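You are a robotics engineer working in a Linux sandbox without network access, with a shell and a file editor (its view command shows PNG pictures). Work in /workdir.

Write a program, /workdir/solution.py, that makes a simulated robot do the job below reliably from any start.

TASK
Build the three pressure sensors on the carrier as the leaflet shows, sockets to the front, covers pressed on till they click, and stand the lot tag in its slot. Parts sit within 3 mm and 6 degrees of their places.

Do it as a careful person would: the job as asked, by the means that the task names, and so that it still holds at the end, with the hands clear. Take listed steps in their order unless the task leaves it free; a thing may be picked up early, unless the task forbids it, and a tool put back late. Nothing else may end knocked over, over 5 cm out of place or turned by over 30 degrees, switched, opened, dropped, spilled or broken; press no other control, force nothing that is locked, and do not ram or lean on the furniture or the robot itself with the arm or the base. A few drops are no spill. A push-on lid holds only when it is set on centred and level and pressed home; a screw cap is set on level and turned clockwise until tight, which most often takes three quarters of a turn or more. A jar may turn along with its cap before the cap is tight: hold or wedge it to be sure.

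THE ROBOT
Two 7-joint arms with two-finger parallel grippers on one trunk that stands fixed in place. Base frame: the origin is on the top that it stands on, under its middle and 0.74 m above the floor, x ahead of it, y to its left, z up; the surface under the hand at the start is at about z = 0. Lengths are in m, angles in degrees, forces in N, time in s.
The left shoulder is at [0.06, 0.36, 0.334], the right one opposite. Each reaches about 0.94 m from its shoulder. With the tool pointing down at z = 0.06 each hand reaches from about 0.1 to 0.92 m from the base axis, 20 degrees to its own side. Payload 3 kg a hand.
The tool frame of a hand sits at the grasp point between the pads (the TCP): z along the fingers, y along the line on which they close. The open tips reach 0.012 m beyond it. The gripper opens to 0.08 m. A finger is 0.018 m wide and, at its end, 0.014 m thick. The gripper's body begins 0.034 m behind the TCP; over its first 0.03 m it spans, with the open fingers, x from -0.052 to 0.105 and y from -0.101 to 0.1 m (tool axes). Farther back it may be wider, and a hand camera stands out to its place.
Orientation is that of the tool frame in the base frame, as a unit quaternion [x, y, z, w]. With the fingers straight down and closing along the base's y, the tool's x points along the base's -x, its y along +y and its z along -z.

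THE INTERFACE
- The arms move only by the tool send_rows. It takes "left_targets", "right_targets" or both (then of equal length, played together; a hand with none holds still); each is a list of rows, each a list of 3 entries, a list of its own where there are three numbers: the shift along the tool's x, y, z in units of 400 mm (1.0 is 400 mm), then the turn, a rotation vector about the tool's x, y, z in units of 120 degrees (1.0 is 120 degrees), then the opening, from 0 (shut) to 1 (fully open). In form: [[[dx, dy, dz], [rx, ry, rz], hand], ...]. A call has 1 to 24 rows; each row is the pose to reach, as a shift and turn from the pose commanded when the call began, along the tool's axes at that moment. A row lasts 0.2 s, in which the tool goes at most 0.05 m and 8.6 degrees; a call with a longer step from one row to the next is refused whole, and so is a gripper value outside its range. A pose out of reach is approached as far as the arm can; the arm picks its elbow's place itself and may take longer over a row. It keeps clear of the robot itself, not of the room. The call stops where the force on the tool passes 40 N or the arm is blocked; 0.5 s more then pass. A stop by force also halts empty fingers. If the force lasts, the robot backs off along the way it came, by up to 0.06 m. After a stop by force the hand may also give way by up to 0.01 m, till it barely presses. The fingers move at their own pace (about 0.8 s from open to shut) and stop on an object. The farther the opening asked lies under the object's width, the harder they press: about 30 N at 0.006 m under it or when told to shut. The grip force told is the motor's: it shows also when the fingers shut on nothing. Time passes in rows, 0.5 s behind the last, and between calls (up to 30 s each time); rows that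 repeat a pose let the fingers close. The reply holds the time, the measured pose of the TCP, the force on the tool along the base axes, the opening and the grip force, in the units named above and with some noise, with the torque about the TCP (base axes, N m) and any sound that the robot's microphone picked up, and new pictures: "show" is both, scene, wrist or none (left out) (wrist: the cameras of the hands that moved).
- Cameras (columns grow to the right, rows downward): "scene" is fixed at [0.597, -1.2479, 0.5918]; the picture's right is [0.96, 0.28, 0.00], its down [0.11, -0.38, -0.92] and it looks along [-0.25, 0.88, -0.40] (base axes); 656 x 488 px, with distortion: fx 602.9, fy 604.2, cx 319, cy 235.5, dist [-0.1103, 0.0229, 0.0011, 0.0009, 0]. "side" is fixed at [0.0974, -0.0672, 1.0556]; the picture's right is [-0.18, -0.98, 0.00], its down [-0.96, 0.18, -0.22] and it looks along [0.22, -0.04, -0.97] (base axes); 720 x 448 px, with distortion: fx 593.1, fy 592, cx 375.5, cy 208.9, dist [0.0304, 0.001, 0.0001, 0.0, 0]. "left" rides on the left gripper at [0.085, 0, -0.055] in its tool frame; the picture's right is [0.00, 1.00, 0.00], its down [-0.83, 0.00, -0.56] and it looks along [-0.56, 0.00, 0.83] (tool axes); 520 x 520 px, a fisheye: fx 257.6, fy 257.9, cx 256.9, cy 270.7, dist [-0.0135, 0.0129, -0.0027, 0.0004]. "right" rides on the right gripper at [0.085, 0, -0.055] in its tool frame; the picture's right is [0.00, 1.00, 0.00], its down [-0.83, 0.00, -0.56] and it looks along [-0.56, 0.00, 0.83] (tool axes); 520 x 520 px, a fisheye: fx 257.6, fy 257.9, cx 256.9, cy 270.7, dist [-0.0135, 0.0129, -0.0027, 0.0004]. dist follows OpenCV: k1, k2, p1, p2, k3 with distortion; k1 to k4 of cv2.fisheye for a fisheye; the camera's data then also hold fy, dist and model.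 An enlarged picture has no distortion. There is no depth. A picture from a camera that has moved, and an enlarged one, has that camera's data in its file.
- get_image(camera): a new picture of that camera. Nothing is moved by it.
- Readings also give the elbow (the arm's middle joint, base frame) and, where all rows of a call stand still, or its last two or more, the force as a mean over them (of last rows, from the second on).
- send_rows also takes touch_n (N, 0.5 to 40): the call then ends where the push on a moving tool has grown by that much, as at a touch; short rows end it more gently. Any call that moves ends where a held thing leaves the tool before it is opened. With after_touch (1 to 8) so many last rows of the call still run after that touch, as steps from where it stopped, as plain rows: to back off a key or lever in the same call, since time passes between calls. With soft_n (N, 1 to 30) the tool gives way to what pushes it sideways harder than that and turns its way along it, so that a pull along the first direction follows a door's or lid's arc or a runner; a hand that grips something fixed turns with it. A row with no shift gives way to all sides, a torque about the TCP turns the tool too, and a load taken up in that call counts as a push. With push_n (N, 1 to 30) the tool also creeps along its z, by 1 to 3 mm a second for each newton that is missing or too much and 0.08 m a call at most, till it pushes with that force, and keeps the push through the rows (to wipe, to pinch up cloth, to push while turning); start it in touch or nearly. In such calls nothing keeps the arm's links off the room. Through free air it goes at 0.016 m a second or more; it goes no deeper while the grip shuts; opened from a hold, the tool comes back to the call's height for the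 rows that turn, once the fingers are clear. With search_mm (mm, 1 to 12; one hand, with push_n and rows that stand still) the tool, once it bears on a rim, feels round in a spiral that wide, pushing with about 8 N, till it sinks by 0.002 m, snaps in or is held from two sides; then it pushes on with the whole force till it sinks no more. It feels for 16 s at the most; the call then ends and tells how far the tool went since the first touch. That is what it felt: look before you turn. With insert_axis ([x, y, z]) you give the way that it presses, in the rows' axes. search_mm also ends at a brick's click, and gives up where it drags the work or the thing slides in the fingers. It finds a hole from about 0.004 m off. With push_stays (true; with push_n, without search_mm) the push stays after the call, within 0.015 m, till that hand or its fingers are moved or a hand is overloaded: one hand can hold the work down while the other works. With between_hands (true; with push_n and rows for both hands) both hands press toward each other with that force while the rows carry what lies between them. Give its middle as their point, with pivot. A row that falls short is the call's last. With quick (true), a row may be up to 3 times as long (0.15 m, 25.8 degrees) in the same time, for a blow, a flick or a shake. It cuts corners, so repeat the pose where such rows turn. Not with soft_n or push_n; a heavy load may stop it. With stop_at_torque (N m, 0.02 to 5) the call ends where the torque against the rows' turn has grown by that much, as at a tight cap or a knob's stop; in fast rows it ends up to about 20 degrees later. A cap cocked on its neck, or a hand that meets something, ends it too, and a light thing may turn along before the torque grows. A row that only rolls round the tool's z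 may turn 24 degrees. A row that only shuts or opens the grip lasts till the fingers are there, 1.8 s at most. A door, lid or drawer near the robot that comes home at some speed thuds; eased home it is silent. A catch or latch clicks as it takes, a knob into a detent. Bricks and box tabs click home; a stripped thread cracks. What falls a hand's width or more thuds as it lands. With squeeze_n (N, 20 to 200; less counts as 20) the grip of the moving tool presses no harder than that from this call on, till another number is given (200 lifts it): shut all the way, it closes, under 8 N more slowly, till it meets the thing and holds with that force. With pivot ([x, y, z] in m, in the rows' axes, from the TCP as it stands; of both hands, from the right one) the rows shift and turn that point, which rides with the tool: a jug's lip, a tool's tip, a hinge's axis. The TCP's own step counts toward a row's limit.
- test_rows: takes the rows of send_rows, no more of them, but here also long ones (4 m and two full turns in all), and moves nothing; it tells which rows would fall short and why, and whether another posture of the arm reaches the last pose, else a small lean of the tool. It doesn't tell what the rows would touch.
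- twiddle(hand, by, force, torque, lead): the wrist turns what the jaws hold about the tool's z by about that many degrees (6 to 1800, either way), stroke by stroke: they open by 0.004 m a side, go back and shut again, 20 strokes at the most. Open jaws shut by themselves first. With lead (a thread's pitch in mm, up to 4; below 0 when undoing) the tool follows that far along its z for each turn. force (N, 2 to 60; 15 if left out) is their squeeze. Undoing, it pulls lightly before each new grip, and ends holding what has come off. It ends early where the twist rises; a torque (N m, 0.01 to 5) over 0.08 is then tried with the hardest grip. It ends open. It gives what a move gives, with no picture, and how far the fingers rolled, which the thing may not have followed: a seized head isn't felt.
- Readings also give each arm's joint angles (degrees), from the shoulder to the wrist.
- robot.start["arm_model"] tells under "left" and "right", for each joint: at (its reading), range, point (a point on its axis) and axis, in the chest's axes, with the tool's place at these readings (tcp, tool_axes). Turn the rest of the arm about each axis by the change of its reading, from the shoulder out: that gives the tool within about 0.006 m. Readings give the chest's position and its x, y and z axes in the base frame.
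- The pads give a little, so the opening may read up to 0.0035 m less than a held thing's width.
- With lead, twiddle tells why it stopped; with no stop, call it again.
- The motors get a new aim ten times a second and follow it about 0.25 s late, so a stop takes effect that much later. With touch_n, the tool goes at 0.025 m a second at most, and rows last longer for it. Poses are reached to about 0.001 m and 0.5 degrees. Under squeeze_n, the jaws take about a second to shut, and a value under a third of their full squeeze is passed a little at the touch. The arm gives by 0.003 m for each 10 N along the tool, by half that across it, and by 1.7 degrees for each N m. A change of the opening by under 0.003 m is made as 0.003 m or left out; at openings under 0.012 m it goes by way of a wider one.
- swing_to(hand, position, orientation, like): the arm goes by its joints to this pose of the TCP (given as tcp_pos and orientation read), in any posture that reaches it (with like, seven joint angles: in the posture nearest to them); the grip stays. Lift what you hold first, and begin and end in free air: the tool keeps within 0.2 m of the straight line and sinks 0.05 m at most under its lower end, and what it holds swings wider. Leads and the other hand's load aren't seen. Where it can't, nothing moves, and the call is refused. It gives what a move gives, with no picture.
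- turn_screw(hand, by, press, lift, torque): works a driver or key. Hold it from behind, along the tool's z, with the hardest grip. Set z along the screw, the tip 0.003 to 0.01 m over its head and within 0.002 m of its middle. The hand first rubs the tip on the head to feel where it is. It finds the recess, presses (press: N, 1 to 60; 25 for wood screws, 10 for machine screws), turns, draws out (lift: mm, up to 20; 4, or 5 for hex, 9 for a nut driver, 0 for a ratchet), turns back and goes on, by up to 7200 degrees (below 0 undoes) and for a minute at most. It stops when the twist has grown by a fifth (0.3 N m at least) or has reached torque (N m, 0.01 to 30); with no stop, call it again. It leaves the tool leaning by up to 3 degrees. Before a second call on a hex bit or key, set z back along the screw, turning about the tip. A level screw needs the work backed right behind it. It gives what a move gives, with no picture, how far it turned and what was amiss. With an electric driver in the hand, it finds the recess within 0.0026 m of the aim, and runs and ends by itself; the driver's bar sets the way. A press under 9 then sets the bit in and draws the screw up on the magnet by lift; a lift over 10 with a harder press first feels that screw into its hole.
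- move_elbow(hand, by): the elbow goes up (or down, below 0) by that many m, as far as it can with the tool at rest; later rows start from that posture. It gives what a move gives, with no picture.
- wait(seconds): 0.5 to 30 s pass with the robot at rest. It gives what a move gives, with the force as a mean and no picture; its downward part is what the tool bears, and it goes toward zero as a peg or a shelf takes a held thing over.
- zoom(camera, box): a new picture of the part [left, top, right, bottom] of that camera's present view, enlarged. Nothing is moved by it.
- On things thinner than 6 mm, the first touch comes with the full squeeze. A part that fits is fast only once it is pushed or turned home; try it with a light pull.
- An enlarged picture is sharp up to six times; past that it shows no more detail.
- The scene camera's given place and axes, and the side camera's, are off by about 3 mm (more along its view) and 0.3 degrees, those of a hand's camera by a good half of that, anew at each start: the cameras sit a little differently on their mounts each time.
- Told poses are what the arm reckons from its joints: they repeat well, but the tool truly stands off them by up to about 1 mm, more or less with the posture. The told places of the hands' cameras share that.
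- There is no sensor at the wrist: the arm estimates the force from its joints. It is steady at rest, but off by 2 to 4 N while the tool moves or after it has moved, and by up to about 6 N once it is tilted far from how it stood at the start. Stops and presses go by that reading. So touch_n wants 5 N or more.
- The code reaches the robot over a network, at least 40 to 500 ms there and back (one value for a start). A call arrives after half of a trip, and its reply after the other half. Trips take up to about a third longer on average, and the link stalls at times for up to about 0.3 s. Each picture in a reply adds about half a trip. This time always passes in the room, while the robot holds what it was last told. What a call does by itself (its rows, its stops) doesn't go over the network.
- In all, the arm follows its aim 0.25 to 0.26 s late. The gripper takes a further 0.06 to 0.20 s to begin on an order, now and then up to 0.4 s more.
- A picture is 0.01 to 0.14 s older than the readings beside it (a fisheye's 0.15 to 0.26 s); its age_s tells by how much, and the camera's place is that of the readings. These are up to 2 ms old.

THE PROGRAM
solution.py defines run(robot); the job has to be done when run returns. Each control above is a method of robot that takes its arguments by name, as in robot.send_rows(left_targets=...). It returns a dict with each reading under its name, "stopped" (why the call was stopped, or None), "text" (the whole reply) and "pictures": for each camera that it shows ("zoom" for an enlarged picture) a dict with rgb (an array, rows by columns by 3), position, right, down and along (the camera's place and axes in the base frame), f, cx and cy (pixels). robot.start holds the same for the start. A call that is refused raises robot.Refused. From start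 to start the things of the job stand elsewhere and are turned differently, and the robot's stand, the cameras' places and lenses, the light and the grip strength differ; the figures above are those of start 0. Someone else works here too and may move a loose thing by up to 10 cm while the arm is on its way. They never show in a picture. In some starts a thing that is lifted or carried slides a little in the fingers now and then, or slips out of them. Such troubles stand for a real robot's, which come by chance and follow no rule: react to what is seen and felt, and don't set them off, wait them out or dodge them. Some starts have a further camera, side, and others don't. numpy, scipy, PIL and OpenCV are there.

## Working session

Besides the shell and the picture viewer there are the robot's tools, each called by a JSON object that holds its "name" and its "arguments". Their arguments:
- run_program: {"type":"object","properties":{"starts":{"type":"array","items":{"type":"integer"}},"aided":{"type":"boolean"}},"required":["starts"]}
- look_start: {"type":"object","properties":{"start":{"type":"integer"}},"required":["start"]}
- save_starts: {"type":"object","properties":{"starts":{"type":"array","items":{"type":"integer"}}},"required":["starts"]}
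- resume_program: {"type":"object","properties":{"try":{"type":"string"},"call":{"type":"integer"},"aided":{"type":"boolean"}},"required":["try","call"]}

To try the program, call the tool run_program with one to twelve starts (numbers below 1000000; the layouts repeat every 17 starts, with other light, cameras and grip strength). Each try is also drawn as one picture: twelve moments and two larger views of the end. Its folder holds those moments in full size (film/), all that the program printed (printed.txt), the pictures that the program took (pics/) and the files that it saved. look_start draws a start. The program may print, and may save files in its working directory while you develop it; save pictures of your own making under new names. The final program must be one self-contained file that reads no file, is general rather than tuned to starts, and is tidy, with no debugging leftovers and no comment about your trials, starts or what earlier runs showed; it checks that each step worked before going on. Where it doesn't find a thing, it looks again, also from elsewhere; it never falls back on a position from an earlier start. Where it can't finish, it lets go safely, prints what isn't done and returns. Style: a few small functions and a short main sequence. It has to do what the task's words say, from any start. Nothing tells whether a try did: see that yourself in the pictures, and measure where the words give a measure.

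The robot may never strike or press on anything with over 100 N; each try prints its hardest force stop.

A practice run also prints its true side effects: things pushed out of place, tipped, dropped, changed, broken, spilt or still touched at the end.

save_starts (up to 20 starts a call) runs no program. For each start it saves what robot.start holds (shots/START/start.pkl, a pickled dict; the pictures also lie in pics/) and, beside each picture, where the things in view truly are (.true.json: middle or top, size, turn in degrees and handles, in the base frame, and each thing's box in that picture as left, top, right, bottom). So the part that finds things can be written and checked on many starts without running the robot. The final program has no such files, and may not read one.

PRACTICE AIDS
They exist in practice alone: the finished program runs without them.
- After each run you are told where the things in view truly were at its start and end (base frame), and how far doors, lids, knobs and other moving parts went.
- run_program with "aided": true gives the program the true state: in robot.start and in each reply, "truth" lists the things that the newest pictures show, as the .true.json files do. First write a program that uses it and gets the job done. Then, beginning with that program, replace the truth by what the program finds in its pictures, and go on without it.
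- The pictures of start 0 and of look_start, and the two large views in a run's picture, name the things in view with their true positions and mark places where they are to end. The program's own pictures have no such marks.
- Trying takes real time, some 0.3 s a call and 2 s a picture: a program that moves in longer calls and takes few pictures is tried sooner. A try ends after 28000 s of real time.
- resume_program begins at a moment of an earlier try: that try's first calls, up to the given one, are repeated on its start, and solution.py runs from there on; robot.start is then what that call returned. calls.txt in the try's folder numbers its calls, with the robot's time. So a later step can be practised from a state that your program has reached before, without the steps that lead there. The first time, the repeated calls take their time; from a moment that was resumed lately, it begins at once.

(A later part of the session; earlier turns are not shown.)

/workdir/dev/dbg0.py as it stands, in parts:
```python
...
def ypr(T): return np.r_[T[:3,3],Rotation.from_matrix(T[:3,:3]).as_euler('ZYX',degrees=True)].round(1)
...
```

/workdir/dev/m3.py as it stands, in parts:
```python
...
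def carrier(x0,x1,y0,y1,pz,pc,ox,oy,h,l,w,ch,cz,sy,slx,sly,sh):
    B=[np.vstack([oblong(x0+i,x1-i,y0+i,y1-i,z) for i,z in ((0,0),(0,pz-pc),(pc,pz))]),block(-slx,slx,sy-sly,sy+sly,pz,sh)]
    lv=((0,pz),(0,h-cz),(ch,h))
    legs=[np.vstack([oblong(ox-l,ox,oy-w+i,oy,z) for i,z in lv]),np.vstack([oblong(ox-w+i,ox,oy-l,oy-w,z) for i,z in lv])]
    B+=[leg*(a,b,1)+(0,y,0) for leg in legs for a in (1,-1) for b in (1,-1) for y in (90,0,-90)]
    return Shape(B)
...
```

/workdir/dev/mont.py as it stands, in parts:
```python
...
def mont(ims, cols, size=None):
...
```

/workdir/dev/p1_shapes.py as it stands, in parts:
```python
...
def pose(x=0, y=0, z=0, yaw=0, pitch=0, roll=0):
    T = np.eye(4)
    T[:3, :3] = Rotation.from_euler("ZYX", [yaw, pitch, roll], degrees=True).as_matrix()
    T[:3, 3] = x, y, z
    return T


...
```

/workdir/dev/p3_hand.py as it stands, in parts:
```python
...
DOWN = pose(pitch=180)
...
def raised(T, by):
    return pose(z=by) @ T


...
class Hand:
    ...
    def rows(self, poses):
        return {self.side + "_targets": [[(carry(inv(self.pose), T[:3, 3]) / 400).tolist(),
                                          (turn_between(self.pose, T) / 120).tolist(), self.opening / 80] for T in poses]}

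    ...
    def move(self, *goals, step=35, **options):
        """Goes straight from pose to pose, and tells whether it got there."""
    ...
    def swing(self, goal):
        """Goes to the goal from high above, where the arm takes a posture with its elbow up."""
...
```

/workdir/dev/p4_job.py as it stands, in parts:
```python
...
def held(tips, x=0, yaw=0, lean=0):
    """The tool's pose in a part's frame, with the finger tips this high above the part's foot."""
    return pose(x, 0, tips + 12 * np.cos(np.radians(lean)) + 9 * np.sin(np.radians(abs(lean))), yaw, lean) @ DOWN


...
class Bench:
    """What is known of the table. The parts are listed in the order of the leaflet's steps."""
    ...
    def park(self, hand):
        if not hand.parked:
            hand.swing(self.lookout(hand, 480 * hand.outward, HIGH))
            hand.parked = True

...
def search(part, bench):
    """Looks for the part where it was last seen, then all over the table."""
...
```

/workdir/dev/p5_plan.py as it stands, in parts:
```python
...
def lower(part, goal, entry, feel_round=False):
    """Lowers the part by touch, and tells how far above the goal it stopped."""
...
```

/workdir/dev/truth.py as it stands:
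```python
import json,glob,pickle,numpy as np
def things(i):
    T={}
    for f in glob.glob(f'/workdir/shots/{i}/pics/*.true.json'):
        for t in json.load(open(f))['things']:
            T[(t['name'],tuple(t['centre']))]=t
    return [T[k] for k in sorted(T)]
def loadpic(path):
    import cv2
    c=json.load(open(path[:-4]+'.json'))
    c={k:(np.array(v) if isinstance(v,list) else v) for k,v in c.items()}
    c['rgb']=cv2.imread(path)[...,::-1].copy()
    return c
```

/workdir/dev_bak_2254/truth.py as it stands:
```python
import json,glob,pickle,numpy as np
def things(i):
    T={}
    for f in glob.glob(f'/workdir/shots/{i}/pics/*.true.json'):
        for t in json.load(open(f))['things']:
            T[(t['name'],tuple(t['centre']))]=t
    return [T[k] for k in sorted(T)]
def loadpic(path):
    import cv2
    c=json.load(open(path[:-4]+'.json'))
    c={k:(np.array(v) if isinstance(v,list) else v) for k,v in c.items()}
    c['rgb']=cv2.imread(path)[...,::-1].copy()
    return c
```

{"name": "run_program", "arguments": {"starts": [2,4,1,5], "aided": true}}

```text
start 2: the program ran to its end; ended at 1365 s after 1649 calls; force stops 0; side effects: none; picture: runs/030_start2/film.png
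truly, at the start (base frame, m): lot tag middle [0.341, -0.326, 0.027], turned -89.0 degrees; white sensor housing middle [0.211, 0.295, 0.014], turned -100.0 degrees; pressure cell middle [0.192, -0.258, 0.01], turned -89.0 degrees; red sensor board middle [0.275, -0.401, 0.02], turned -89.0 degrees; black sensor housing middle [0.212, 0.382, 0.014], turned -115.0 degrees; pressure cell middle [0.193, -0.328, 0.01], turned -89.0 degrees; green sensor board middle [0.273, -0.253, 0.02], turned -89.0 degrees; blue sensor housing middle [0.201, 0.206, 0.014], turned -116.0 degrees; pressure cell middle [0.194, -0.398, 0.01], turned -89.0 degrees; yellow sensor board middle [0.274, -0.327, 0.02], turned -89.0 degrees; white sensor cover middle [0.516, 0.383, 0.005], turned -94.0 degrees; black sensor cover middle [0.407, 0.154, 0.005], turned -82.0 degrees; blue sensor cover middle [0.4, 0.257, 0.005], turned -115.0 degrees; leaflet middle [0.588, 0.029, 0.133], turned -88.0 degrees; sensor parts holder middle [0.251, -0.327, 0.008], turned -89.0 degrees
truly, at the end (base frame, m): lot tag middle [0.341, -0.326, 0.027], turned -89.0 degrees; white sensor housing middle [0.278, 0.085, 0.022], turned -90.0 degrees; pressure cell middle [0.163, -0.313, 0.01], turned -89.0 degrees; red sensor board middle [0.275, -0.401, 0.02], turned -89.0 degrees; black sensor housing middle [0.278, -0.005, 0.022], turned -90.0 degrees; pressure cell middle [0.193, -0.328, 0.01], turned -89.0 degrees; green sensor board middle [0.273, -0.253, 0.02], turned -89.0 degrees; blue sensor housing middle [0.278, -0.095, 0.022], turned -90.0 degrees; pressure cell middle [0.194, -0.398, 0.01], turned -89.0 degrees; yellow sensor board middle [0.274, -0.327, 0.02], turned -89.0 degrees; white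 sensor cover middle [0.516, 0.383, 0.005], turned -94.0 degrees; black sensor cover middle [0.407, 0.154, 0.005], turned -82.0 degrees; blue sensor cover middle [0.4, 0.257, 0.005], turned -115.0 degrees; sensor parts holder middle [0.251, -0.327, 0.008], turned -89.0 degrees
cell of the white housing: it is not where it was seen
cell of the white housing: there was no room to grip it
cell of the white housing: there was no room to grip it
cell of the white housing: there was no room to grip it
cell of the white housing: there was no room to grip it
cell of the white housing: there was no room to grip it
cell of the white housing: there was no room to grip it
cell of the white housing: there was no room to grip it
cell of the white housing: there was no room to grip it
cell of the white housing: there was no room to grip it
the cell of the white housing could not be put in
Not done: cell of the white housing, cell of the black housing, cell of the blue housing, red board, green board, yellow board, white cover, black cover, blue cover, lot tag

start 4: the program ran to its end; ended at 742 s after 505 calls; force stops 0; side effects: none; picture: runs/030_start4/film.png
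truly, at the start (base frame, m): lot tag middle [0.344, -0.337, 0.027], turned -86.0 degrees; white sensor housing middle [0.173, 0.226, 0.014], turned -94.0 degrees; pressure cell middle [0.192, -0.277, 0.01], turned -86.0 degrees; red sensor board middle [0.282, -0.415, 0.02], turned -86.0 degrees; black sensor housing middle [0.256, 0.395, 0.014], turned -124.0 degrees; pressure cell middle [0.197, -0.347, 0.01], turned -86.0 degrees; green sensor board middle [0.272, -0.267, 0.02], turned -86.0 degrees; blue sensor housing middle [0.139, 0.119, 0.014], turned -60.0 degrees; pressure cell middle [0.201, -0.416, 0.01], turned -86.0 degrees; yellow sensor board middle [0.277, -0.341, 0.02], turned -86.0 degrees; white sensor cover middle [0.509, 0.303, 0.005], turned -70.0 degrees; black sensor cover middle [0.419, 0.163, 0.005], turned -61.0 degrees; blue sensor cover middle [0.402, 0.327, 0.005], turned -58.0 degrees; leaflet middle [0.629, -0.037, 0.133], turned -93.0 degrees; sensor parts holder middle [0.254, -0.343, 0.008], turned -86.0 degrees
truly, at the end (base frame, m): lot tag middle [0.285, -0.154, 0.029], turned 0.0 degrees; white sensor housing middle [0.278, 0.085, 0.022], turned -90.0 degrees; pressure cell middle [0.286, 0.085, 0.016], turned -147.0 degrees; red sensor board middle [0.285, 0.085, 0.028], turned -90.0 degrees; black sensor housing middle [0.278, -0.005, 0.022], turned -90.0 degrees; pressure cell middle [0.285, -0.005, 0.016], turned -135.0 degrees; green sensor board middle [0.286, -0.006, 0.028], turned -90.0 degrees; blue sensor housing middle [0.278, -0.095, 0.022], turned -90.0 degrees; pressure cell middle [0.285, -0.094, 0.016], turned -74.0 degrees; yellow sensor board middle [0.285, -0.095, 0.028], turned -90.0 degrees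; white sensor cover middle [0.285, 0.085, 0.034], turned -90.0 degrees; black sensor cover middle [0.285, -0.005, 0.034], turned -90.0 degrees; blue sensor cover middle [0.285, -0.095, 0.034], turned -90.0 degrees; sensor parts holder middle [0.254, -0.343, 0.008], turned -86.0 degrees
yellow board: it is not between the fingers
white cover: it is not between the fingers

start 1: the program ran to its end; ended at 979 s after 585 calls; force stops 0; side effects: none; picture: runs/030_start1/film.png
truly, at the start (base frame, m): lot tag middle [0.419, -0.268, 0.027], turned -87.0 degrees; white sensor housing middle [0.271, 0.34, 0.014], turned -99.0 degrees; pressure cell middle [0.268, -0.207, 0.01], turned -87.0 degrees; red sensor board middle [0.357, -0.346, 0.02], turned -87.0 degrees; black sensor housing middle [0.209, 0.456, 0.014], turned -56.0 degrees; pressure cell middle [0.272, -0.277, 0.01], turned -87.0 degrees; green sensor board middle [0.348, -0.199, 0.02], turned -87.0 degrees; blue sensor housing middle [0.193, 0.242, 0.014], turned -70.0 degrees; pressure cell middle [0.276, -0.347, 0.01], turned -87.0 degrees; yellow sensor board middle [0.353, -0.272, 0.02], turned -87.0 degrees; white sensor cover middle [0.446, 0.443, 0.005], turned -71.0 degrees; black sensor cover middle [0.375, 0.249, 0.005], turned -57.0 degrees; blue sensor cover middle [0.384, 0.349, 0.005], turned -87.0 degrees; leaflet middle [0.571, 0.155, 0.133], turned -94.0 degrees; sensor parts holder middle [0.33, -0.274, 0.008], turned -87.0 degrees
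truly, at the end (base frame, m): lot tag middle [0.285, -0.104, 0.029], turned 0.0 degrees; white sensor housing middle [0.278, 0.135, 0.022], turned -90.0 degrees; pressure cell middle [0.286, 0.135, 0.016], turned -101.0 degrees; red sensor board middle [0.285, 0.135, 0.028], turned -90.0 degrees; black sensor housing middle [0.278, 0.045, 0.022], turned -90.0 degrees; pressure cell middle [0.284, 0.045, 0.016], turned -117.0 degrees; green sensor board middle [0.284, 0.044, 0.028], turned -91.0 degrees; blue sensor housing middle [0.278, -0.045, 0.022], turned -90.0 degrees; pressure cell middle [0.285, -0.046, 0.016], turned -72.0 degrees; yellow sensor board middle [0.286, -0.045, 0.028], turned -90.0 degrees; white sensor cover middle [0.285, 0.135, 0.034], turned -90.0 degrees; black sensor cover middle [0.285, 0.045, 0.034], turned -90.0 degrees; blue sensor cover middle [0.285, -0.045, 0.034], turned -90.0 degrees; sensor parts holder middle [0.329, -0.274, 0.008], turned -87.0 degrees
cell of the black housing: it is not where it was seen
cell of the black housing: there was no room to grip it
black cover: it is not between the fingers

start 5: the program ran to its end; ended at 567 s after 387 calls; force stops 1, the hardest at 44 N; side effects: none; picture: runs/030_start5/film.png
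truly, at the start (base frame, m): lot tag middle [0.443, -0.402, 0.027], turned -70.0 degrees; white sensor housing middle [0.161, 0.21, 0.014], turned -103.0 degrees; pressure cell middle [0.28, -0.386, 0.01], turned -70.0 degrees; red sensor board middle [0.405, -0.494, 0.02], turned -70.0 degrees; black sensor housing middle [0.282, 0.274, 0.014], turned -127.0 degrees; pressure cell middle [0.304, -0.451, 0.01], turned -70.0 degrees; green sensor board middle [0.355, -0.354, 0.02], turned -70.0 degrees; blue sensor housing middle [0.152, 0.001, 0.014], turned -76.0 degrees; pressure cell middle [0.328, -0.517, 0.01], turned -70.0 degrees; yellow sensor board middle [0.38, -0.424, 0.02], turned -70.0 degrees; white sensor cover middle [0.496, 0.228, 0.005], turned -77.0 degrees; black sensor cover middle [0.324, 0.109, 0.005], turned -83.0 degrees; blue sensor cover middle [0.384, 0.185, 0.005], turned -89.0 degrees; leaflet middle [0.642, -0.091, 0.133], turned -89.0 degrees; sensor parts holder middle [0.359, -0.432, 0.008], turned -70.0 degrees
truly, at the end (base frame, m): lot tag middle [0.285, -0.254, 0.029], turned 0.0 degrees; white sensor housing middle [0.278, -0.015, 0.022], turned -90.0 degrees; pressure cell middle [0.285, -0.015, 0.016], turned -79.0 degrees; red sensor board middle [0.286, -0.015, 0.028], turned -90.0 degrees; black sensor housing middle [0.278, -0.105, 0.022], turned -90.0 degrees; pressure cell middle [0.285, -0.105, 0.016], turned -60.0 degrees; green sensor board middle [0.285, -0.105, 0.028], turned -91.0 degrees; blue sensor housing middle [0.278, -0.195, 0.022], turned -90.0 degrees; pressure cell middle [0.285, -0.195, 0.016], turned -71.0 degrees; yellow sensor board middle [0.286, -0.194, 0.028], turned -90.0 degrees;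 white sensor cover middle [0.285, -0.015, 0.034], turned -90.0 degrees; black sensor cover middle [0.285, -0.105, 0.034], turned -90.0 degrees; blue sensor cover middle [0.285, -0.195, 0.034], turned -90.0 degrees; sensor parts holder middle [0.358, -0.432, 0.008], turned -70.0 degrees
```

```bash
cd /workdir; cat dev/exp.sh; python3 dev/rep.py 030 | cut -c1-900 | grep -v "^  \. \. \. \[c1" ; grep -n "test" runs/030_start2/log.txt | cut -c1-150 | sed -n 1,14p; grep -n -A14 "not where" runs/030_start1/log.txt | cut -c1-170 | grep -v "recog" | head -30; grep -n -B3 -A3 "STOP" runs/030_start5/log.txt | cut -c1-200 | head -20
```

```text
#!/bin/bash
cd /workdir/dev; cat p1_shapes.py p2_vision.py p3_hand.py p4_job.py p5_plan.py dbg0.py $1 > ../solution.py; cd /tmp && python3 -c "
import runpy; runpy.run_path('/workdir/solution.py')"
== 030_start1 t 979s elbow max|y| [216 444 608] c76 min z [ 83  88 512] c324
  . . . O3 . O3 [c169 sight it is not where it was seen] r0/0:0.43 r77/0:-0.0 r18/0:0.46 r0/0:0.17 r40/0:0.0 r94/0:-0.0 r72/0:0.02 r0/0:0.02 O1 [c244 SLIDE left [369 480 330   0   0  10]] [c244 ROOM] [c244 take there was no room to grip it] r0/0:0.22 r0/0:0.26 r0/0:0.25 r88/0:-0.0 r0/0:0.01 r35/0:0.0 r96/0:-0.0 r0/0:0.85 . O4 . . . . . 
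  c480 SLIP r8/8:0.82 . . . 
  cpu 159 wall 668
== 030_start2 t 1364s elbow max|y| [  1 418 650] c968 min z [274 210 528] c62
  . . . O5 [c114 sight it is not where it was seen] r27/0:0.65 [c169 SLIDE left [371 436 330   0   0  10]] [c169 ROOM] [c169 take there was no room to grip it] r0/0:0.49 r180/0:0.3 r61/0:-0.0 r44/0:-0.0 r0/0:0.08 r135/0:-0.0 r0/0:0.04 r90/0:0.02 r101/0:0.08 [c489 SLIDE right [ 370 -444  330    0    0   10]] [c489 ROOM] [c489 take there was no room to grip it] r0/0:0.64 [c527 SLIDE left [370 436 329   0   0  10]] [c527 ROOM] [c527 take there was no room to grip it] r0/0:0.5 r57/0:-0.0 r101/0:0.1 r90/0:0.0 r90/0:0.02 r75/0:0.08 r79/0:0.08 r0/0:0.04 [c855 SLIDE right [ 370 -444  330    0    0   10]] [c855 ROOM] [c855 take there was no room to grip it] r28/0:0.65 [c914 SLIDE left [370 436 330   0   0  10]] [c914 ROOM] [c914 take there was no room to grip it] r0/0:0.49 r9/0:0.14 r101/0:0.02 r43/0:-0.0 r90/0:0.0 r96/0:-0.0 r90/0:0.01 r0/0:0.09 [c1234 SLIDE right [ 370 -444  330    0    0   10]
  cpu 607 wall 1538
== 030_start4 t 742s elbow max|y| [ 233 -422  603] c240 min z [280 200 513] c62
  . . . O5 . O5 . O5 . O3 . O3 . O3 
  c315 SLIP r0/0:0.96 . 
  c362 SLIP r180/10:0.21 r10/10:0.6 . . . . 
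  cpu 61 wall 479
== 030_start5 t 567s elbow max|y| [ 214 -486  593] c171 min z [186 134 534] c62
  . . . O4 . O2 . . . . . . . . [c377 send_rows STOP stopped in row 13 (right hand): the force on the tool passed its limit at 44 N (the readings ar] . 
  cpu 30 wall 367
46:198s c130     test  hand would fall short: row 4 (row 4: the arm would meet the robot's body; short by 0.011 m and 0.0 degre
47:198s c131     test  hand would fall short: row 4 (row 4: the arm would meet the robot's body; short by 0.028 m and 0.0 degre
48:198s c132     test  hand would fall short: row 4, 5 (row 4: the arm would meet the robot's body; short by 0.037 m and 0.0 de
49:198s c133     test  hand would fall short: row 4 (row 4: the arm would meet the robot's body; short by 0.015 m and 0.0 degre
50:198s c134     test  hand would fall short: row 4 (row 4: the arm would meet the robot's body; short by 0.026 m and 0.0 degre
51:198s c135     test  hand would fall short: row 4, 5 (row 4: the arm would meet the robot's body; short by 0.045 m and 0.0 de
52:198s c136     test  hand would fall short: row 4 (row 4: the arm would meet the robot's body; short by 0.028 m and 0.0 degre
53:198s c137     test  hand would fall short: row 3, 4, 5 (row 3: the arm would meet the robot's body; short by 0.006 m and 0.0
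54:198s c138     test  hand would fall short: row 4, 5 (row 4: the arm would meet the robot's body; short by 0.039 m and 0.0 de
55:198s c139     test  hand would fall short: row 3, 4, 5 (row 3: the arm would meet the robot's body; short by 0.02 m and 0.0 
56:198s c140     test  hand would fall short: row 4 (row 4: the arm would meet the robot's body; short by 0.011 m and 0.0 degre
57:198s c141     test  hand would fall short: row 4 (row 4: the arm would meet the robot's body; short by 0.026 m and 0.0 degre
58:198s c142     test  hand would fall short: row 4, 5 (row 4: the arm would meet the robot's body; short by 0.045 m and 0.0 de
59:198s c143     test  hand would fall short: row 4, 5 (row 4: the arm would meet the robot's body; short by 0.031 m and 0.0 de
58:281s c169   ! sight it is not where it was seen
59-281s c169  sight cell of the black housing [ 380.3 -100.1    0.   -25.2   -0.3    0.1] 0.5 | est-true [-0.7 -0.1  0.3] yaw -26.0 tilt 0
60-281s c169  took cell of the black housing w 29.5 None
69-396s c241  grip cell of the black housing right OTHER land 1 tool [284 134  31 -84   6  30] w 18 25.231318853150533
70-415s c244  sight cell of the black housing [ 286.7  137.2   13.4 -113.4   15.2   -2.1] 0.49 | est-true [1.4 1.1 1.5] yaw -11.0 tilt 0
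71-415s c244   ! SLIDE left [369 480 330   0   0  10]
72-415s c244   ! ROOM
129-544s c370  took lot tag w 49.2 [ 17.7   0.  -37.   -0.3 -25.    0.1]
130-550s c374  load [ 17.9  -0.6 -37.4  -0.1 -24.9   0.2] 0.95 w 49.2 | est-true [ 1.1  0.7 -0.1] yaw 90.0 tilt 1
131-550s c374  host [ 286.3 -104.4    0.2   -0.2    0.1    0.1] 0.72
132:556s c377     send_rows STOP stopped in row 13 (right hand): the force on the tool passed its limit at 44 N (the readings are from after the stop); the commanded pose is now the measured one
133-556s c377  lower  -0.6 [ 0.3 -0.1 -0.6  0.1  0.2  0. ] tool [ 285 -254   49   90    0   25] tilt 0 F [ 0.7 -0.6  0.1] True
134-559s c382  host [ 286.4 -104.3    0.    -0.2    0.1    0.1] 0.72
135-559s c382  SEATED lot tag [ 0.4 -0.   0.2  0.2 -0.3 -0. ] 0.98 | est-true [1. 1. 0.] yaw 90.0 tilt 0
```

```bash
cd /workdir; cat > dev/e14.py <<'E'
def run(robot):
    left,right=Hand(robot,'left'),Hand(robot,'right'); b=Bench(left,right); b.carrier.pose=pose(285,0)
    out=open('out.txt','w')
    def scan(hand,spot,yaws,leans,tag):
        print(tag,spot,file=out)
        for lean in leans:
            row=''
            for yaw in yaws:
                T=pose(*spot,6)@held(2,yaw=yaw,lean=lean)
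                t=robot.test_rows(**hand.rows([raised(T,120),T]))['text']
                c='#' if 'every row is in reach' in t else 'P' if 'another posture' in t and 'no other' not in t.lower() else '.'
                row+=c; texts.setdefault((tag[0],c,t[-60:-20].replace('\n',' ').translate({ord(d):None for d in '0123456789'})),t)
            print('  lean',lean,row,file=out,flush=True)
    texts={}
    b.park(left); right.swing(pose(370,-360,250,pitch=10)@DOWN)
    yaws=list(range(-90,91,30))
    for spot in ((163,-313),(170,-400)): scan(right,spot,yaws,(0,20,40,55),'right')
    right.swing(pose(370,-444,330,pitch=10)@DOWN); right.move(pose(250,-700,520,-60,pitch=10)@DOWN)
    print('right parked',ypr(right.pose@DOWN),robot.wait(seconds=.5)['right_elbow'],file=out)
    left.swing(pose(370,0,250,pitch=10)@DOWN); left.move(pose(330,-200,200,-45,pitch=0)@DOWN)
    print('left at',ypr(left.pose@DOWN),file=out)
    yaws=list(range(-150,151,30))
    for spot in ((163,-313),(170,-400),(110,-250)): scan(left,spot,yaws,(-40,-20,0,20,40),'left')
    for k,t in list(texts.items())[:12]: print(k[:2],t[:600],file=out)
E
dev/exp.sh e14.py
```

```text
(no output)
```

{"name": "run_program", "arguments": {"starts": [2], "aided": true}}

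```text
start 2: the program ran to its end; ended at 60 s after 236 calls; force stops 0; side effects: none; picture: runs/031_start2/film.png
truly, at the start (base frame, m): lot tag middle [0.341, -0.326, 0.027], turned -89.0 degrees; white sensor housing middle [0.211, 0.295, 0.014], turned -100.0 degrees; pressure cell middle [0.192, -0.258, 0.01], turned -89.0 degrees; red sensor board middle [0.275, -0.401, 0.02], turned -89.0 degrees; black sensor housing middle [0.212, 0.382, 0.014], turned -115.0 degrees; pressure cell middle [0.193, -0.328, 0.01], turned -89.0 degrees; green sensor board middle [0.273, -0.253, 0.02], turned -89.0 degrees; blue sensor housing middle [0.201, 0.206, 0.014], turned -116.0 degrees; pressure cell middle [0.194, -0.398, 0.01], turned -89.0 degrees; yellow sensor board middle [0.274, -0.327, 0.02], turned -89.0 degrees; white sensor cover middle [0.516, 0.383, 0.005], turned -94.0 degrees; black sensor cover middle [0.407, 0.154, 0.005], turned -82.0 degrees; blue sensor cover middle [0.4, 0.257, 0.005], turned -115.0 degrees; leaflet middle [0.588, 0.029, 0.133], turned -88.0 degrees; sensor parts holder middle [0.251, -0.327, 0.008], turned -89.0 degrees
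truly, at the end (base frame, m): lot tag middle [0.341, -0.326, 0.027], turned -89.0 degrees; white sensor housing middle [0.211, 0.295, 0.014], turned -100.0 degrees; pressure cell middle [0.192, -0.258, 0.01], turned -89.0 degrees; red sensor board middle [0.275, -0.401, 0.02], turned -89.0 degrees; black sensor housing middle [0.212, 0.382, 0.014], turned -115.0 degrees; pressure cell middle [0.193, -0.328, 0.01], turned -89.0 degrees; green sensor board middle [0.273, -0.253, 0.02], turned -89.0 degrees; blue sensor housing middle [0.201, 0.206, 0.014], turned -116.0 degrees; pressure cell middle [0.194, -0.398, 0.01], turned -89.0 degrees; yellow sensor board middle [0.274, -0.327, 0.02], turned -89.0 degrees; white sensor cover middle [0.516, 0.383, 0.005], turned -94.0 degrees; black sensor cover middle [0.407, 0.154, 0.005], turned -82.0 degrees; blue sensor cover middle [0.4, 0.257, 0.005], turned -115.0 degrees; sensor parts holder middle [0.251, -0.327, 0.008], turned -89.0 degrees; leaflet middle [0.588, 0.029, 0.133], turned -88.0 degrees
```

```bash
cd /workdir; cat runs/031_start2/out.txt | cut -c1-520
```

```text
right (163, -313)
  lean 0 .......
  lean 20 .......
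  lean 40 .......
  lean 55 .......
right (170, -400)
  lean 0 .......
  lean 20 .......
  lean 40 .......
  lean 55 ..#....
right parked [ 250.5 -700.5  519.1  -59.9   10.2    0.1] [-0.001, -0.3461, 0.655]
left at [ 328.6 -200.6  200.3  -45.4    0.1    0.1]
left (163, -313)
  lean -40 ...........
  lean -20 ...........
  lean 0 ...........
  lean 20 ...........
  lean 40 ...........
left (170, -400)
  lean -40 ...........
  lean -20 ...........
  lean 0 ...........
  lean 20 ...........
  lean 40 ...........
left (110, -250)
  lean -40 .#P........
  lean -20 ...........
  lean 0 ...........
  lean 20 ...........
  lean 40 ...........
('r', '.') right hand would fall short: row 1, 2 (row 1: the arm would meet the robot's body; short by 0.147 m and 55.0 degrees; no clear posture reaches the last pose from here)
('r', '.') right hand would fall short: row 1, 2 (row 1: the arm would meet the robot's body; short by 0.006 m and 1.0 degrees; no clear posture reaches the last pose from here; it does with the tool turned by [-25.0, 10.0, 14.0] degrees about the base axes)
('r', '.') right hand would fall short: row 1, 2 (row 1: the arm would meet the robot's body; short by 0.017 m and 3.0 degrees; no clear posture reaches the last pose from here; it does with the tool turned by [0.0, 15.0, 0.0] degrees about the base axes)
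('r', '.') right hand would fall short: row 1, 2 (row 1: the arm would meet the robot's body; short by 0.007 m and 2.0 degrees; no clear posture reaches the last pose from here; it does with the tool turned by [-11.0, 6.0, 9.0] degrees about the base axes)
('r', '.') right hand would fall short: row 1, 2 (row 1: the arm would meet the robot's body; short by 0.025 m and 8.0 degrees; no clear posture reaches the last pose from here; it does with the tool turned by [-9.0, 15.0, 25.0] degrees about the base axes)
('r', '#') every row is in reach
('l', '.') left hand would fall short: row 1, 2 (row 1: the arm would meet the robot's body; short by 0.004 m and 2.0 degrees; no clear posture reaches the last pose from here; it does with the tool turned by [-12.0, 5.0, 7.0] degrees about the base axes)
('l', '.') left hand would fall short: row 1, 2 (row 1: the arm would meet the robot's body; short by 0.037 m and 14.0 degrees; no clear posture reaches the last pose from here)
('l', '.') left hand would fall short: row 1, 2 (row 1: the arm would meet the robot's body; short by 0.005 m and 3.0 degrees; no clear posture reaches the last pose from here; it does with the tool turned by [-15.0, 26.0, 0.0] degrees about the base axes)
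('l', '.') left hand would fall short: row 1, 2 (row 1: the arm would meet the robot's body; short by 0.006 m and 2.0 degrees; no clear posture reaches the last pose from here; it does with the tool turned by [-25.0, 10.0, 14.0] degrees about the base axes)
('l', '#') every row is in reach
('l', 'P') left hand would fall short: row 1, 2 (row 1: the arm would meet the robot's body; short by 0.041 m and 10.0 degrees; another posture of the arm reaches the last pose)
```

View /workdir/start0/pics/000_scene.png

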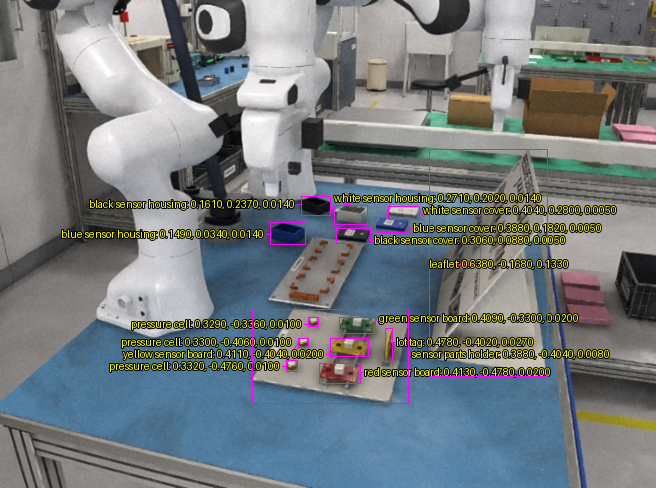

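```bash
cd /workdir; python3 - <<'E'
import pickle,numpy as np
s=pickle.load(open('shots/2/start.pkl','rb'))
m=s['arm_model']['right']; print(m if not isinstance(m,dict) else {k:v for k,v in m.items()})
import sys; sys.path.insert(0,'dev')
from truth import *
for i in range(17):
    T=things(i); h=[t for t in T if 'holder' in t['name']][0]
    c=sorted((round(np.hypot(t['centre'][0]*1000-60,t['centre'][1]*1000+360)) for t in T if 'cell' in t['name']))
    H=sorted((round(np.hypot(t['centre'][0]*1000-60,t['centre'][1]*1000-360)) for t in T if 'housing' in t['name']))
    print(i,h['centre'],h['yaw']+90,c,H)
E
```

```text
{'at': [-31.88, -40.09, 0.77, 157.53, 0.52, 62.55, -31.57], 'range': [[-164.0, 164.0], [-99.0, 99.0], [-164.0, 164.0], [6.0, 174.0], [-164.0, 164.0], [-33.0, 179.0], [-209.0, 119.0]], 'point': [[0.06, -0.36, 0.0], [0.06, -0.36, 0.0], [-0.1128, -0.2525, 0.2418], [-0.0586, -0.2849, 0.2949], [0.2646, -0.4824, 0.1911], [0.2646, -0.4824, 0.1911], [0.3396, -0.5285, 0.0841]], 'axis': [[0.0, 0.0, 1.0], [0.5282, 0.8491, 0.0], [-0.5468, 0.3401, 0.7651], [0.5194, 0.8545, -0.0086], [0.7563, -0.4643, -0.4609], [0.523, 0.8524, -0.0006], [-0.0003, -0.0005, -1.0]], 'slides': [False, False, False, False, False, False, False], 'tcp': [0.3396, -0.5286, -0.0159], 'tool_axes': [[-1.0, -0.0006, 0.0003], [-0.0006, 1.0, -0.0005], [-0.0003, -0.0005, -1.0]]}
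0 [0.388, -0.404, 0.008] 1.0 [270, 274, 296] [159, 264, 338]
1 [0.33, -0.274, 0.008] 3.0 [216, 228, 258] [177, 178, 212]
2 [0.251, -0.327, 0.008] 1.0 [137, 139, 167] [154, 164, 209]
3 [0.3, -0.341, 0.008] 18.0 [176, 185, 217] [156, 204, 274]
4 [0.254, -0.343, 0.008] 4.0 [138, 152, 156] [175, 199, 254]
5 [0.359, -0.432, 0.008] 20.0 [222, 260, 311] [181, 238, 371]
6 [0.259, -0.371, 0.008] -14.0 [142, 143, 174] [158, 196, 239]
7 [0.305, -0.274, 0.008] -22.0 [170, 219, 276] [138, 210, 224]
8 [0.338, -0.328, 0.008] 9.0 [222, 229, 237] [152, 211, 280]
9 [0.308, -0.356, 0.008] -23.0 [171, 196, 240] [153, 176, 238]
10 [0.282, -0.251, 0.008] -4.0 [165, 199, 248] [151, 211, 234]
11 [0.301, -0.45, 0.008] 20.0 [169, 216, 273] [162, 254, 297]
12 [0.317, -0.271, 0.008] 27.0 [214, 214, 236] [194, 199, 278]
13 [0.275, -0.306, 0.008] 27.0 [160, 165, 197] [148, 196, 252]
14 [0.382, -0.26, 0.008] -4.0 [261, 284, 320] [145, 153, 201]
15 [0.343, -0.254, 0.008] -31.0 [211, 271, 334] [184, 197, 245]
16 [0.34, -0.463, 0.008] 16.0 [211, 254, 306] [165, 185, 300]
```

```bash
cd /workdir; grep -n "recog\|sight cell" runs/030_start1/log.txt | cut -c1-170 | sed -n 4,14p; python3 - <<'E'
import cv2,glob,sys,numpy as np
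sys.path.insert(0,'dev'); from mont import mont
R='runs/030_start1/'
fs=sorted(glob.glob(R+'d0169_sight.png')+glob.glob(R+'d018*_rec*.png')+glob.glob(R+'d020*_rec*.png')); print(fs)
ims=[]
for f in fs[:5]:
    i=cv2.imread(f); g=(i[...,1]>200)&(i[...,0]<90)&(i[...,2]<90); ys,xs=np.nonzero(g); y,x=int(ys.mean()),int(xs.mean()); h=45
    ims.append(cv2.resize(i[max(0,y-h):y+h,max(0,x-h):x+h],(300,300),interpolation=cv2.INTER_CUBIC))
cv2.imwrite('v/a.png',mont(ims,5))
E
```

```text
59:281s c169  sight cell of the black housing [ 380.3 -100.1    0.   -25.2   -0.3    0.1] 0.5 | est-true [-0.7 -0.1  0.3] yaw -26.0 tilt 0
61:300s c184  recog cell of the black housing [ 376. -100.    9.] [ 381.1 -101.3   -0.  -149.7   -0.     0. ] tilt 0 M 0.43 | est-true [ 0.1 -1.3  0.2] yaw -26.0 tilt 0
62:319s c192  recog cell of the black housing [552. 272.   9.] [536.8 225.5  18.1 -60.8 -76.7 -10.5] tilt 77 M -0.0 | est-true [250.5  94.5   3.1] yaw -11.0 tilt 0
63:329s c200  recog cell of the black housing [252. 108.   9.] [ 285.8  135.2   13.5 -113.7   17.6   -3.2] tilt 18 M 0.46 | est-true [ 0.5 -1.1  1.5] yaw -11.0 tilt 0
64:343s c208  recog cell of the black housing [276. 144.   9.] [ 285.4  133.7   12.8 -168.7    0.    -0. ] tilt 0 M 0.17 | est-true [ 0.4 -1.3  1.1] yaw -11.0 tilt 0
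65:357s c216  recog cell of the black housing [252.  64.   9.] [253.6 105.8   5.1 121.7  24.3  33.1] tilt 40 M 0.0 | est-true [-30.2 -26.7  -7.6] yaw -11.0 tilt 0
66:371s c224  recog cell of the black housing [ 436. -308.    9.] [ 426.6 -279.     9.5   28.2  -74.   103.3] tilt 94 M -0.0 | est-true [153.4  64.8  -0.8] yaw 3.0 tilt 0
67:382s c232  recog cell of the black housing [ 352. -274.   14.] [ 365.1 -263.7   17.1    3.6    1.5  -71.6] tilt 72 M 0.02 | est-true [88.9 87.4  8.5] yaw 3.0 tilt 0
68:396s c240  recog cell of the black housing [ 419. -270.   27.] [ 420.3 -285.6   26.6  108.5   -0.    -0. ] tilt 0 M 0.02 | est-true [144.3  61.4  20.8] yaw 3.0 tilt 0
70:415s c244  sight cell of the black housing [ 286.7  137.2   13.4 -113.4   15.2   -2.1] 0.49 | est-true [1.4 1.1 1.5] yaw -11.0 tilt 0
75:469s c262  recog cell of the black housing [320. 108.   9.] [284.8 134.3  12.5 -71.8   0.   -0. ] tilt 0 M 0.22 | est-true [-0.2 -0.7  0.7] yaw -11.0 tilt 0
['runs/030_start1/d0169_sight.png', 'runs/030_start1/d0184_rec0.png', 'runs/030_start1/d0184_rec1.png', 'runs/030_start1/d0200_rec0.png', 'runs/030_start1/d0200_rec1.png', 'runs/030_start1/d0208_rec0.png', 'runs/030_start1/d0208_rec1.png']
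```

View /workdir/v/a.png

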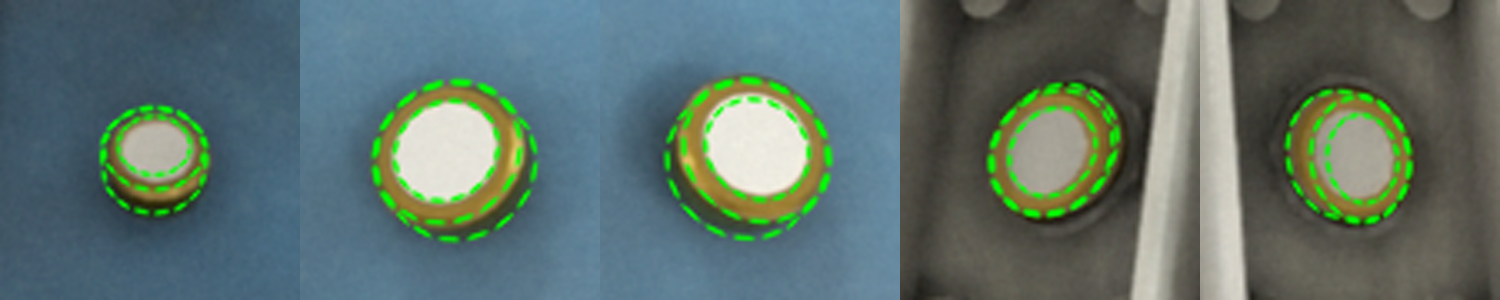

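```bash
cd /workdir; python3 - <<'E'
import glob,re,numpy as np
Q={}
for f in sorted(glob.glob('/workdir/runs/029_*/log.txt')+glob.glob('/workdir/runs/030_*/log.txt')+glob.glob('/workdir/runs/028_*/log.txt')):
    for l in open(f):
        m=re.search(r' sight (.*?) \[(.*?)\] (\S+) \| est-true \[(.*?)\]',l)
        if m:
            k='cell' if 'cell' in m.group(1) else m.group(1).split()[-1]; e=np.linalg.norm(np.array(m.group(4).split(),float))
            if e>4: print('false',f[14:-8],l.split()[1],k,m.group(3),round(e))
            else: Q.setdefault(k,[]).append(float(m.group(3)))
for k,v in Q.items(): print(k,len(v),sorted(v)[:6],np.median(v))
E
grep -h "sight .*est-true" runs/02[1-7]_*/log.txt | awk -F'est-true' '{print $0}' | python3 -c "
import sys,re,numpy as np
for l in sys.stdin:
    m=re.search(r'est-true \[(.*?)\]',l); e=np.array(m.group(1).split(),float)
    if 15<np.linalg.norm(e[:2])<120 and abs(e[2])<8: print(l.strip()[:150])
" | head -20
```

```text
false 028_start2 c51 housing 0.0 82
false 028_start4 c202 cell 0.16 150
false 028_start4 c277 cell 0.04 151
false 028_start4 c352 cell 0.02 151
false 028_start4 c427 cell 0.22 150
false 028_start4 c502 cell 0.08 151
false 028_start4 c577 cell 0.97 150
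false 029_start13 c169 cell 0.0 80
false 030_start2 c114 cell 0.0 63
housing 47 [0.7, 0.72, 0.73, 0.75, 0.75, 0.77] 0.85
cell 71 [0.49, 0.5, 0.55, 0.55, 0.58, 0.61] 0.8
board 81 [0.07, 0.1, 0.11, 0.13, 0.15, 0.16] 0.64
cover 25 [0.77, 0.79, 0.79, 0.8, 0.81, 0.83] 0.88
tag 7 [0.83, 0.85, 0.86, 0.88, 0.93, 0.93] 0.88
165s c99  sight white housing [202.7 415.6  -0.   -9.4  -0.   -0. ] 0.0 | est-true [-39.2  77.7  -0. ] yaw 4.0 tilt 0
84s c40  sight blue housing [197.1 242.8  -0.   19.8  -0.   -0. ] 0.1 | est-true [69.5 29.4 -0. ] yaw 19.0 tilt 0
```

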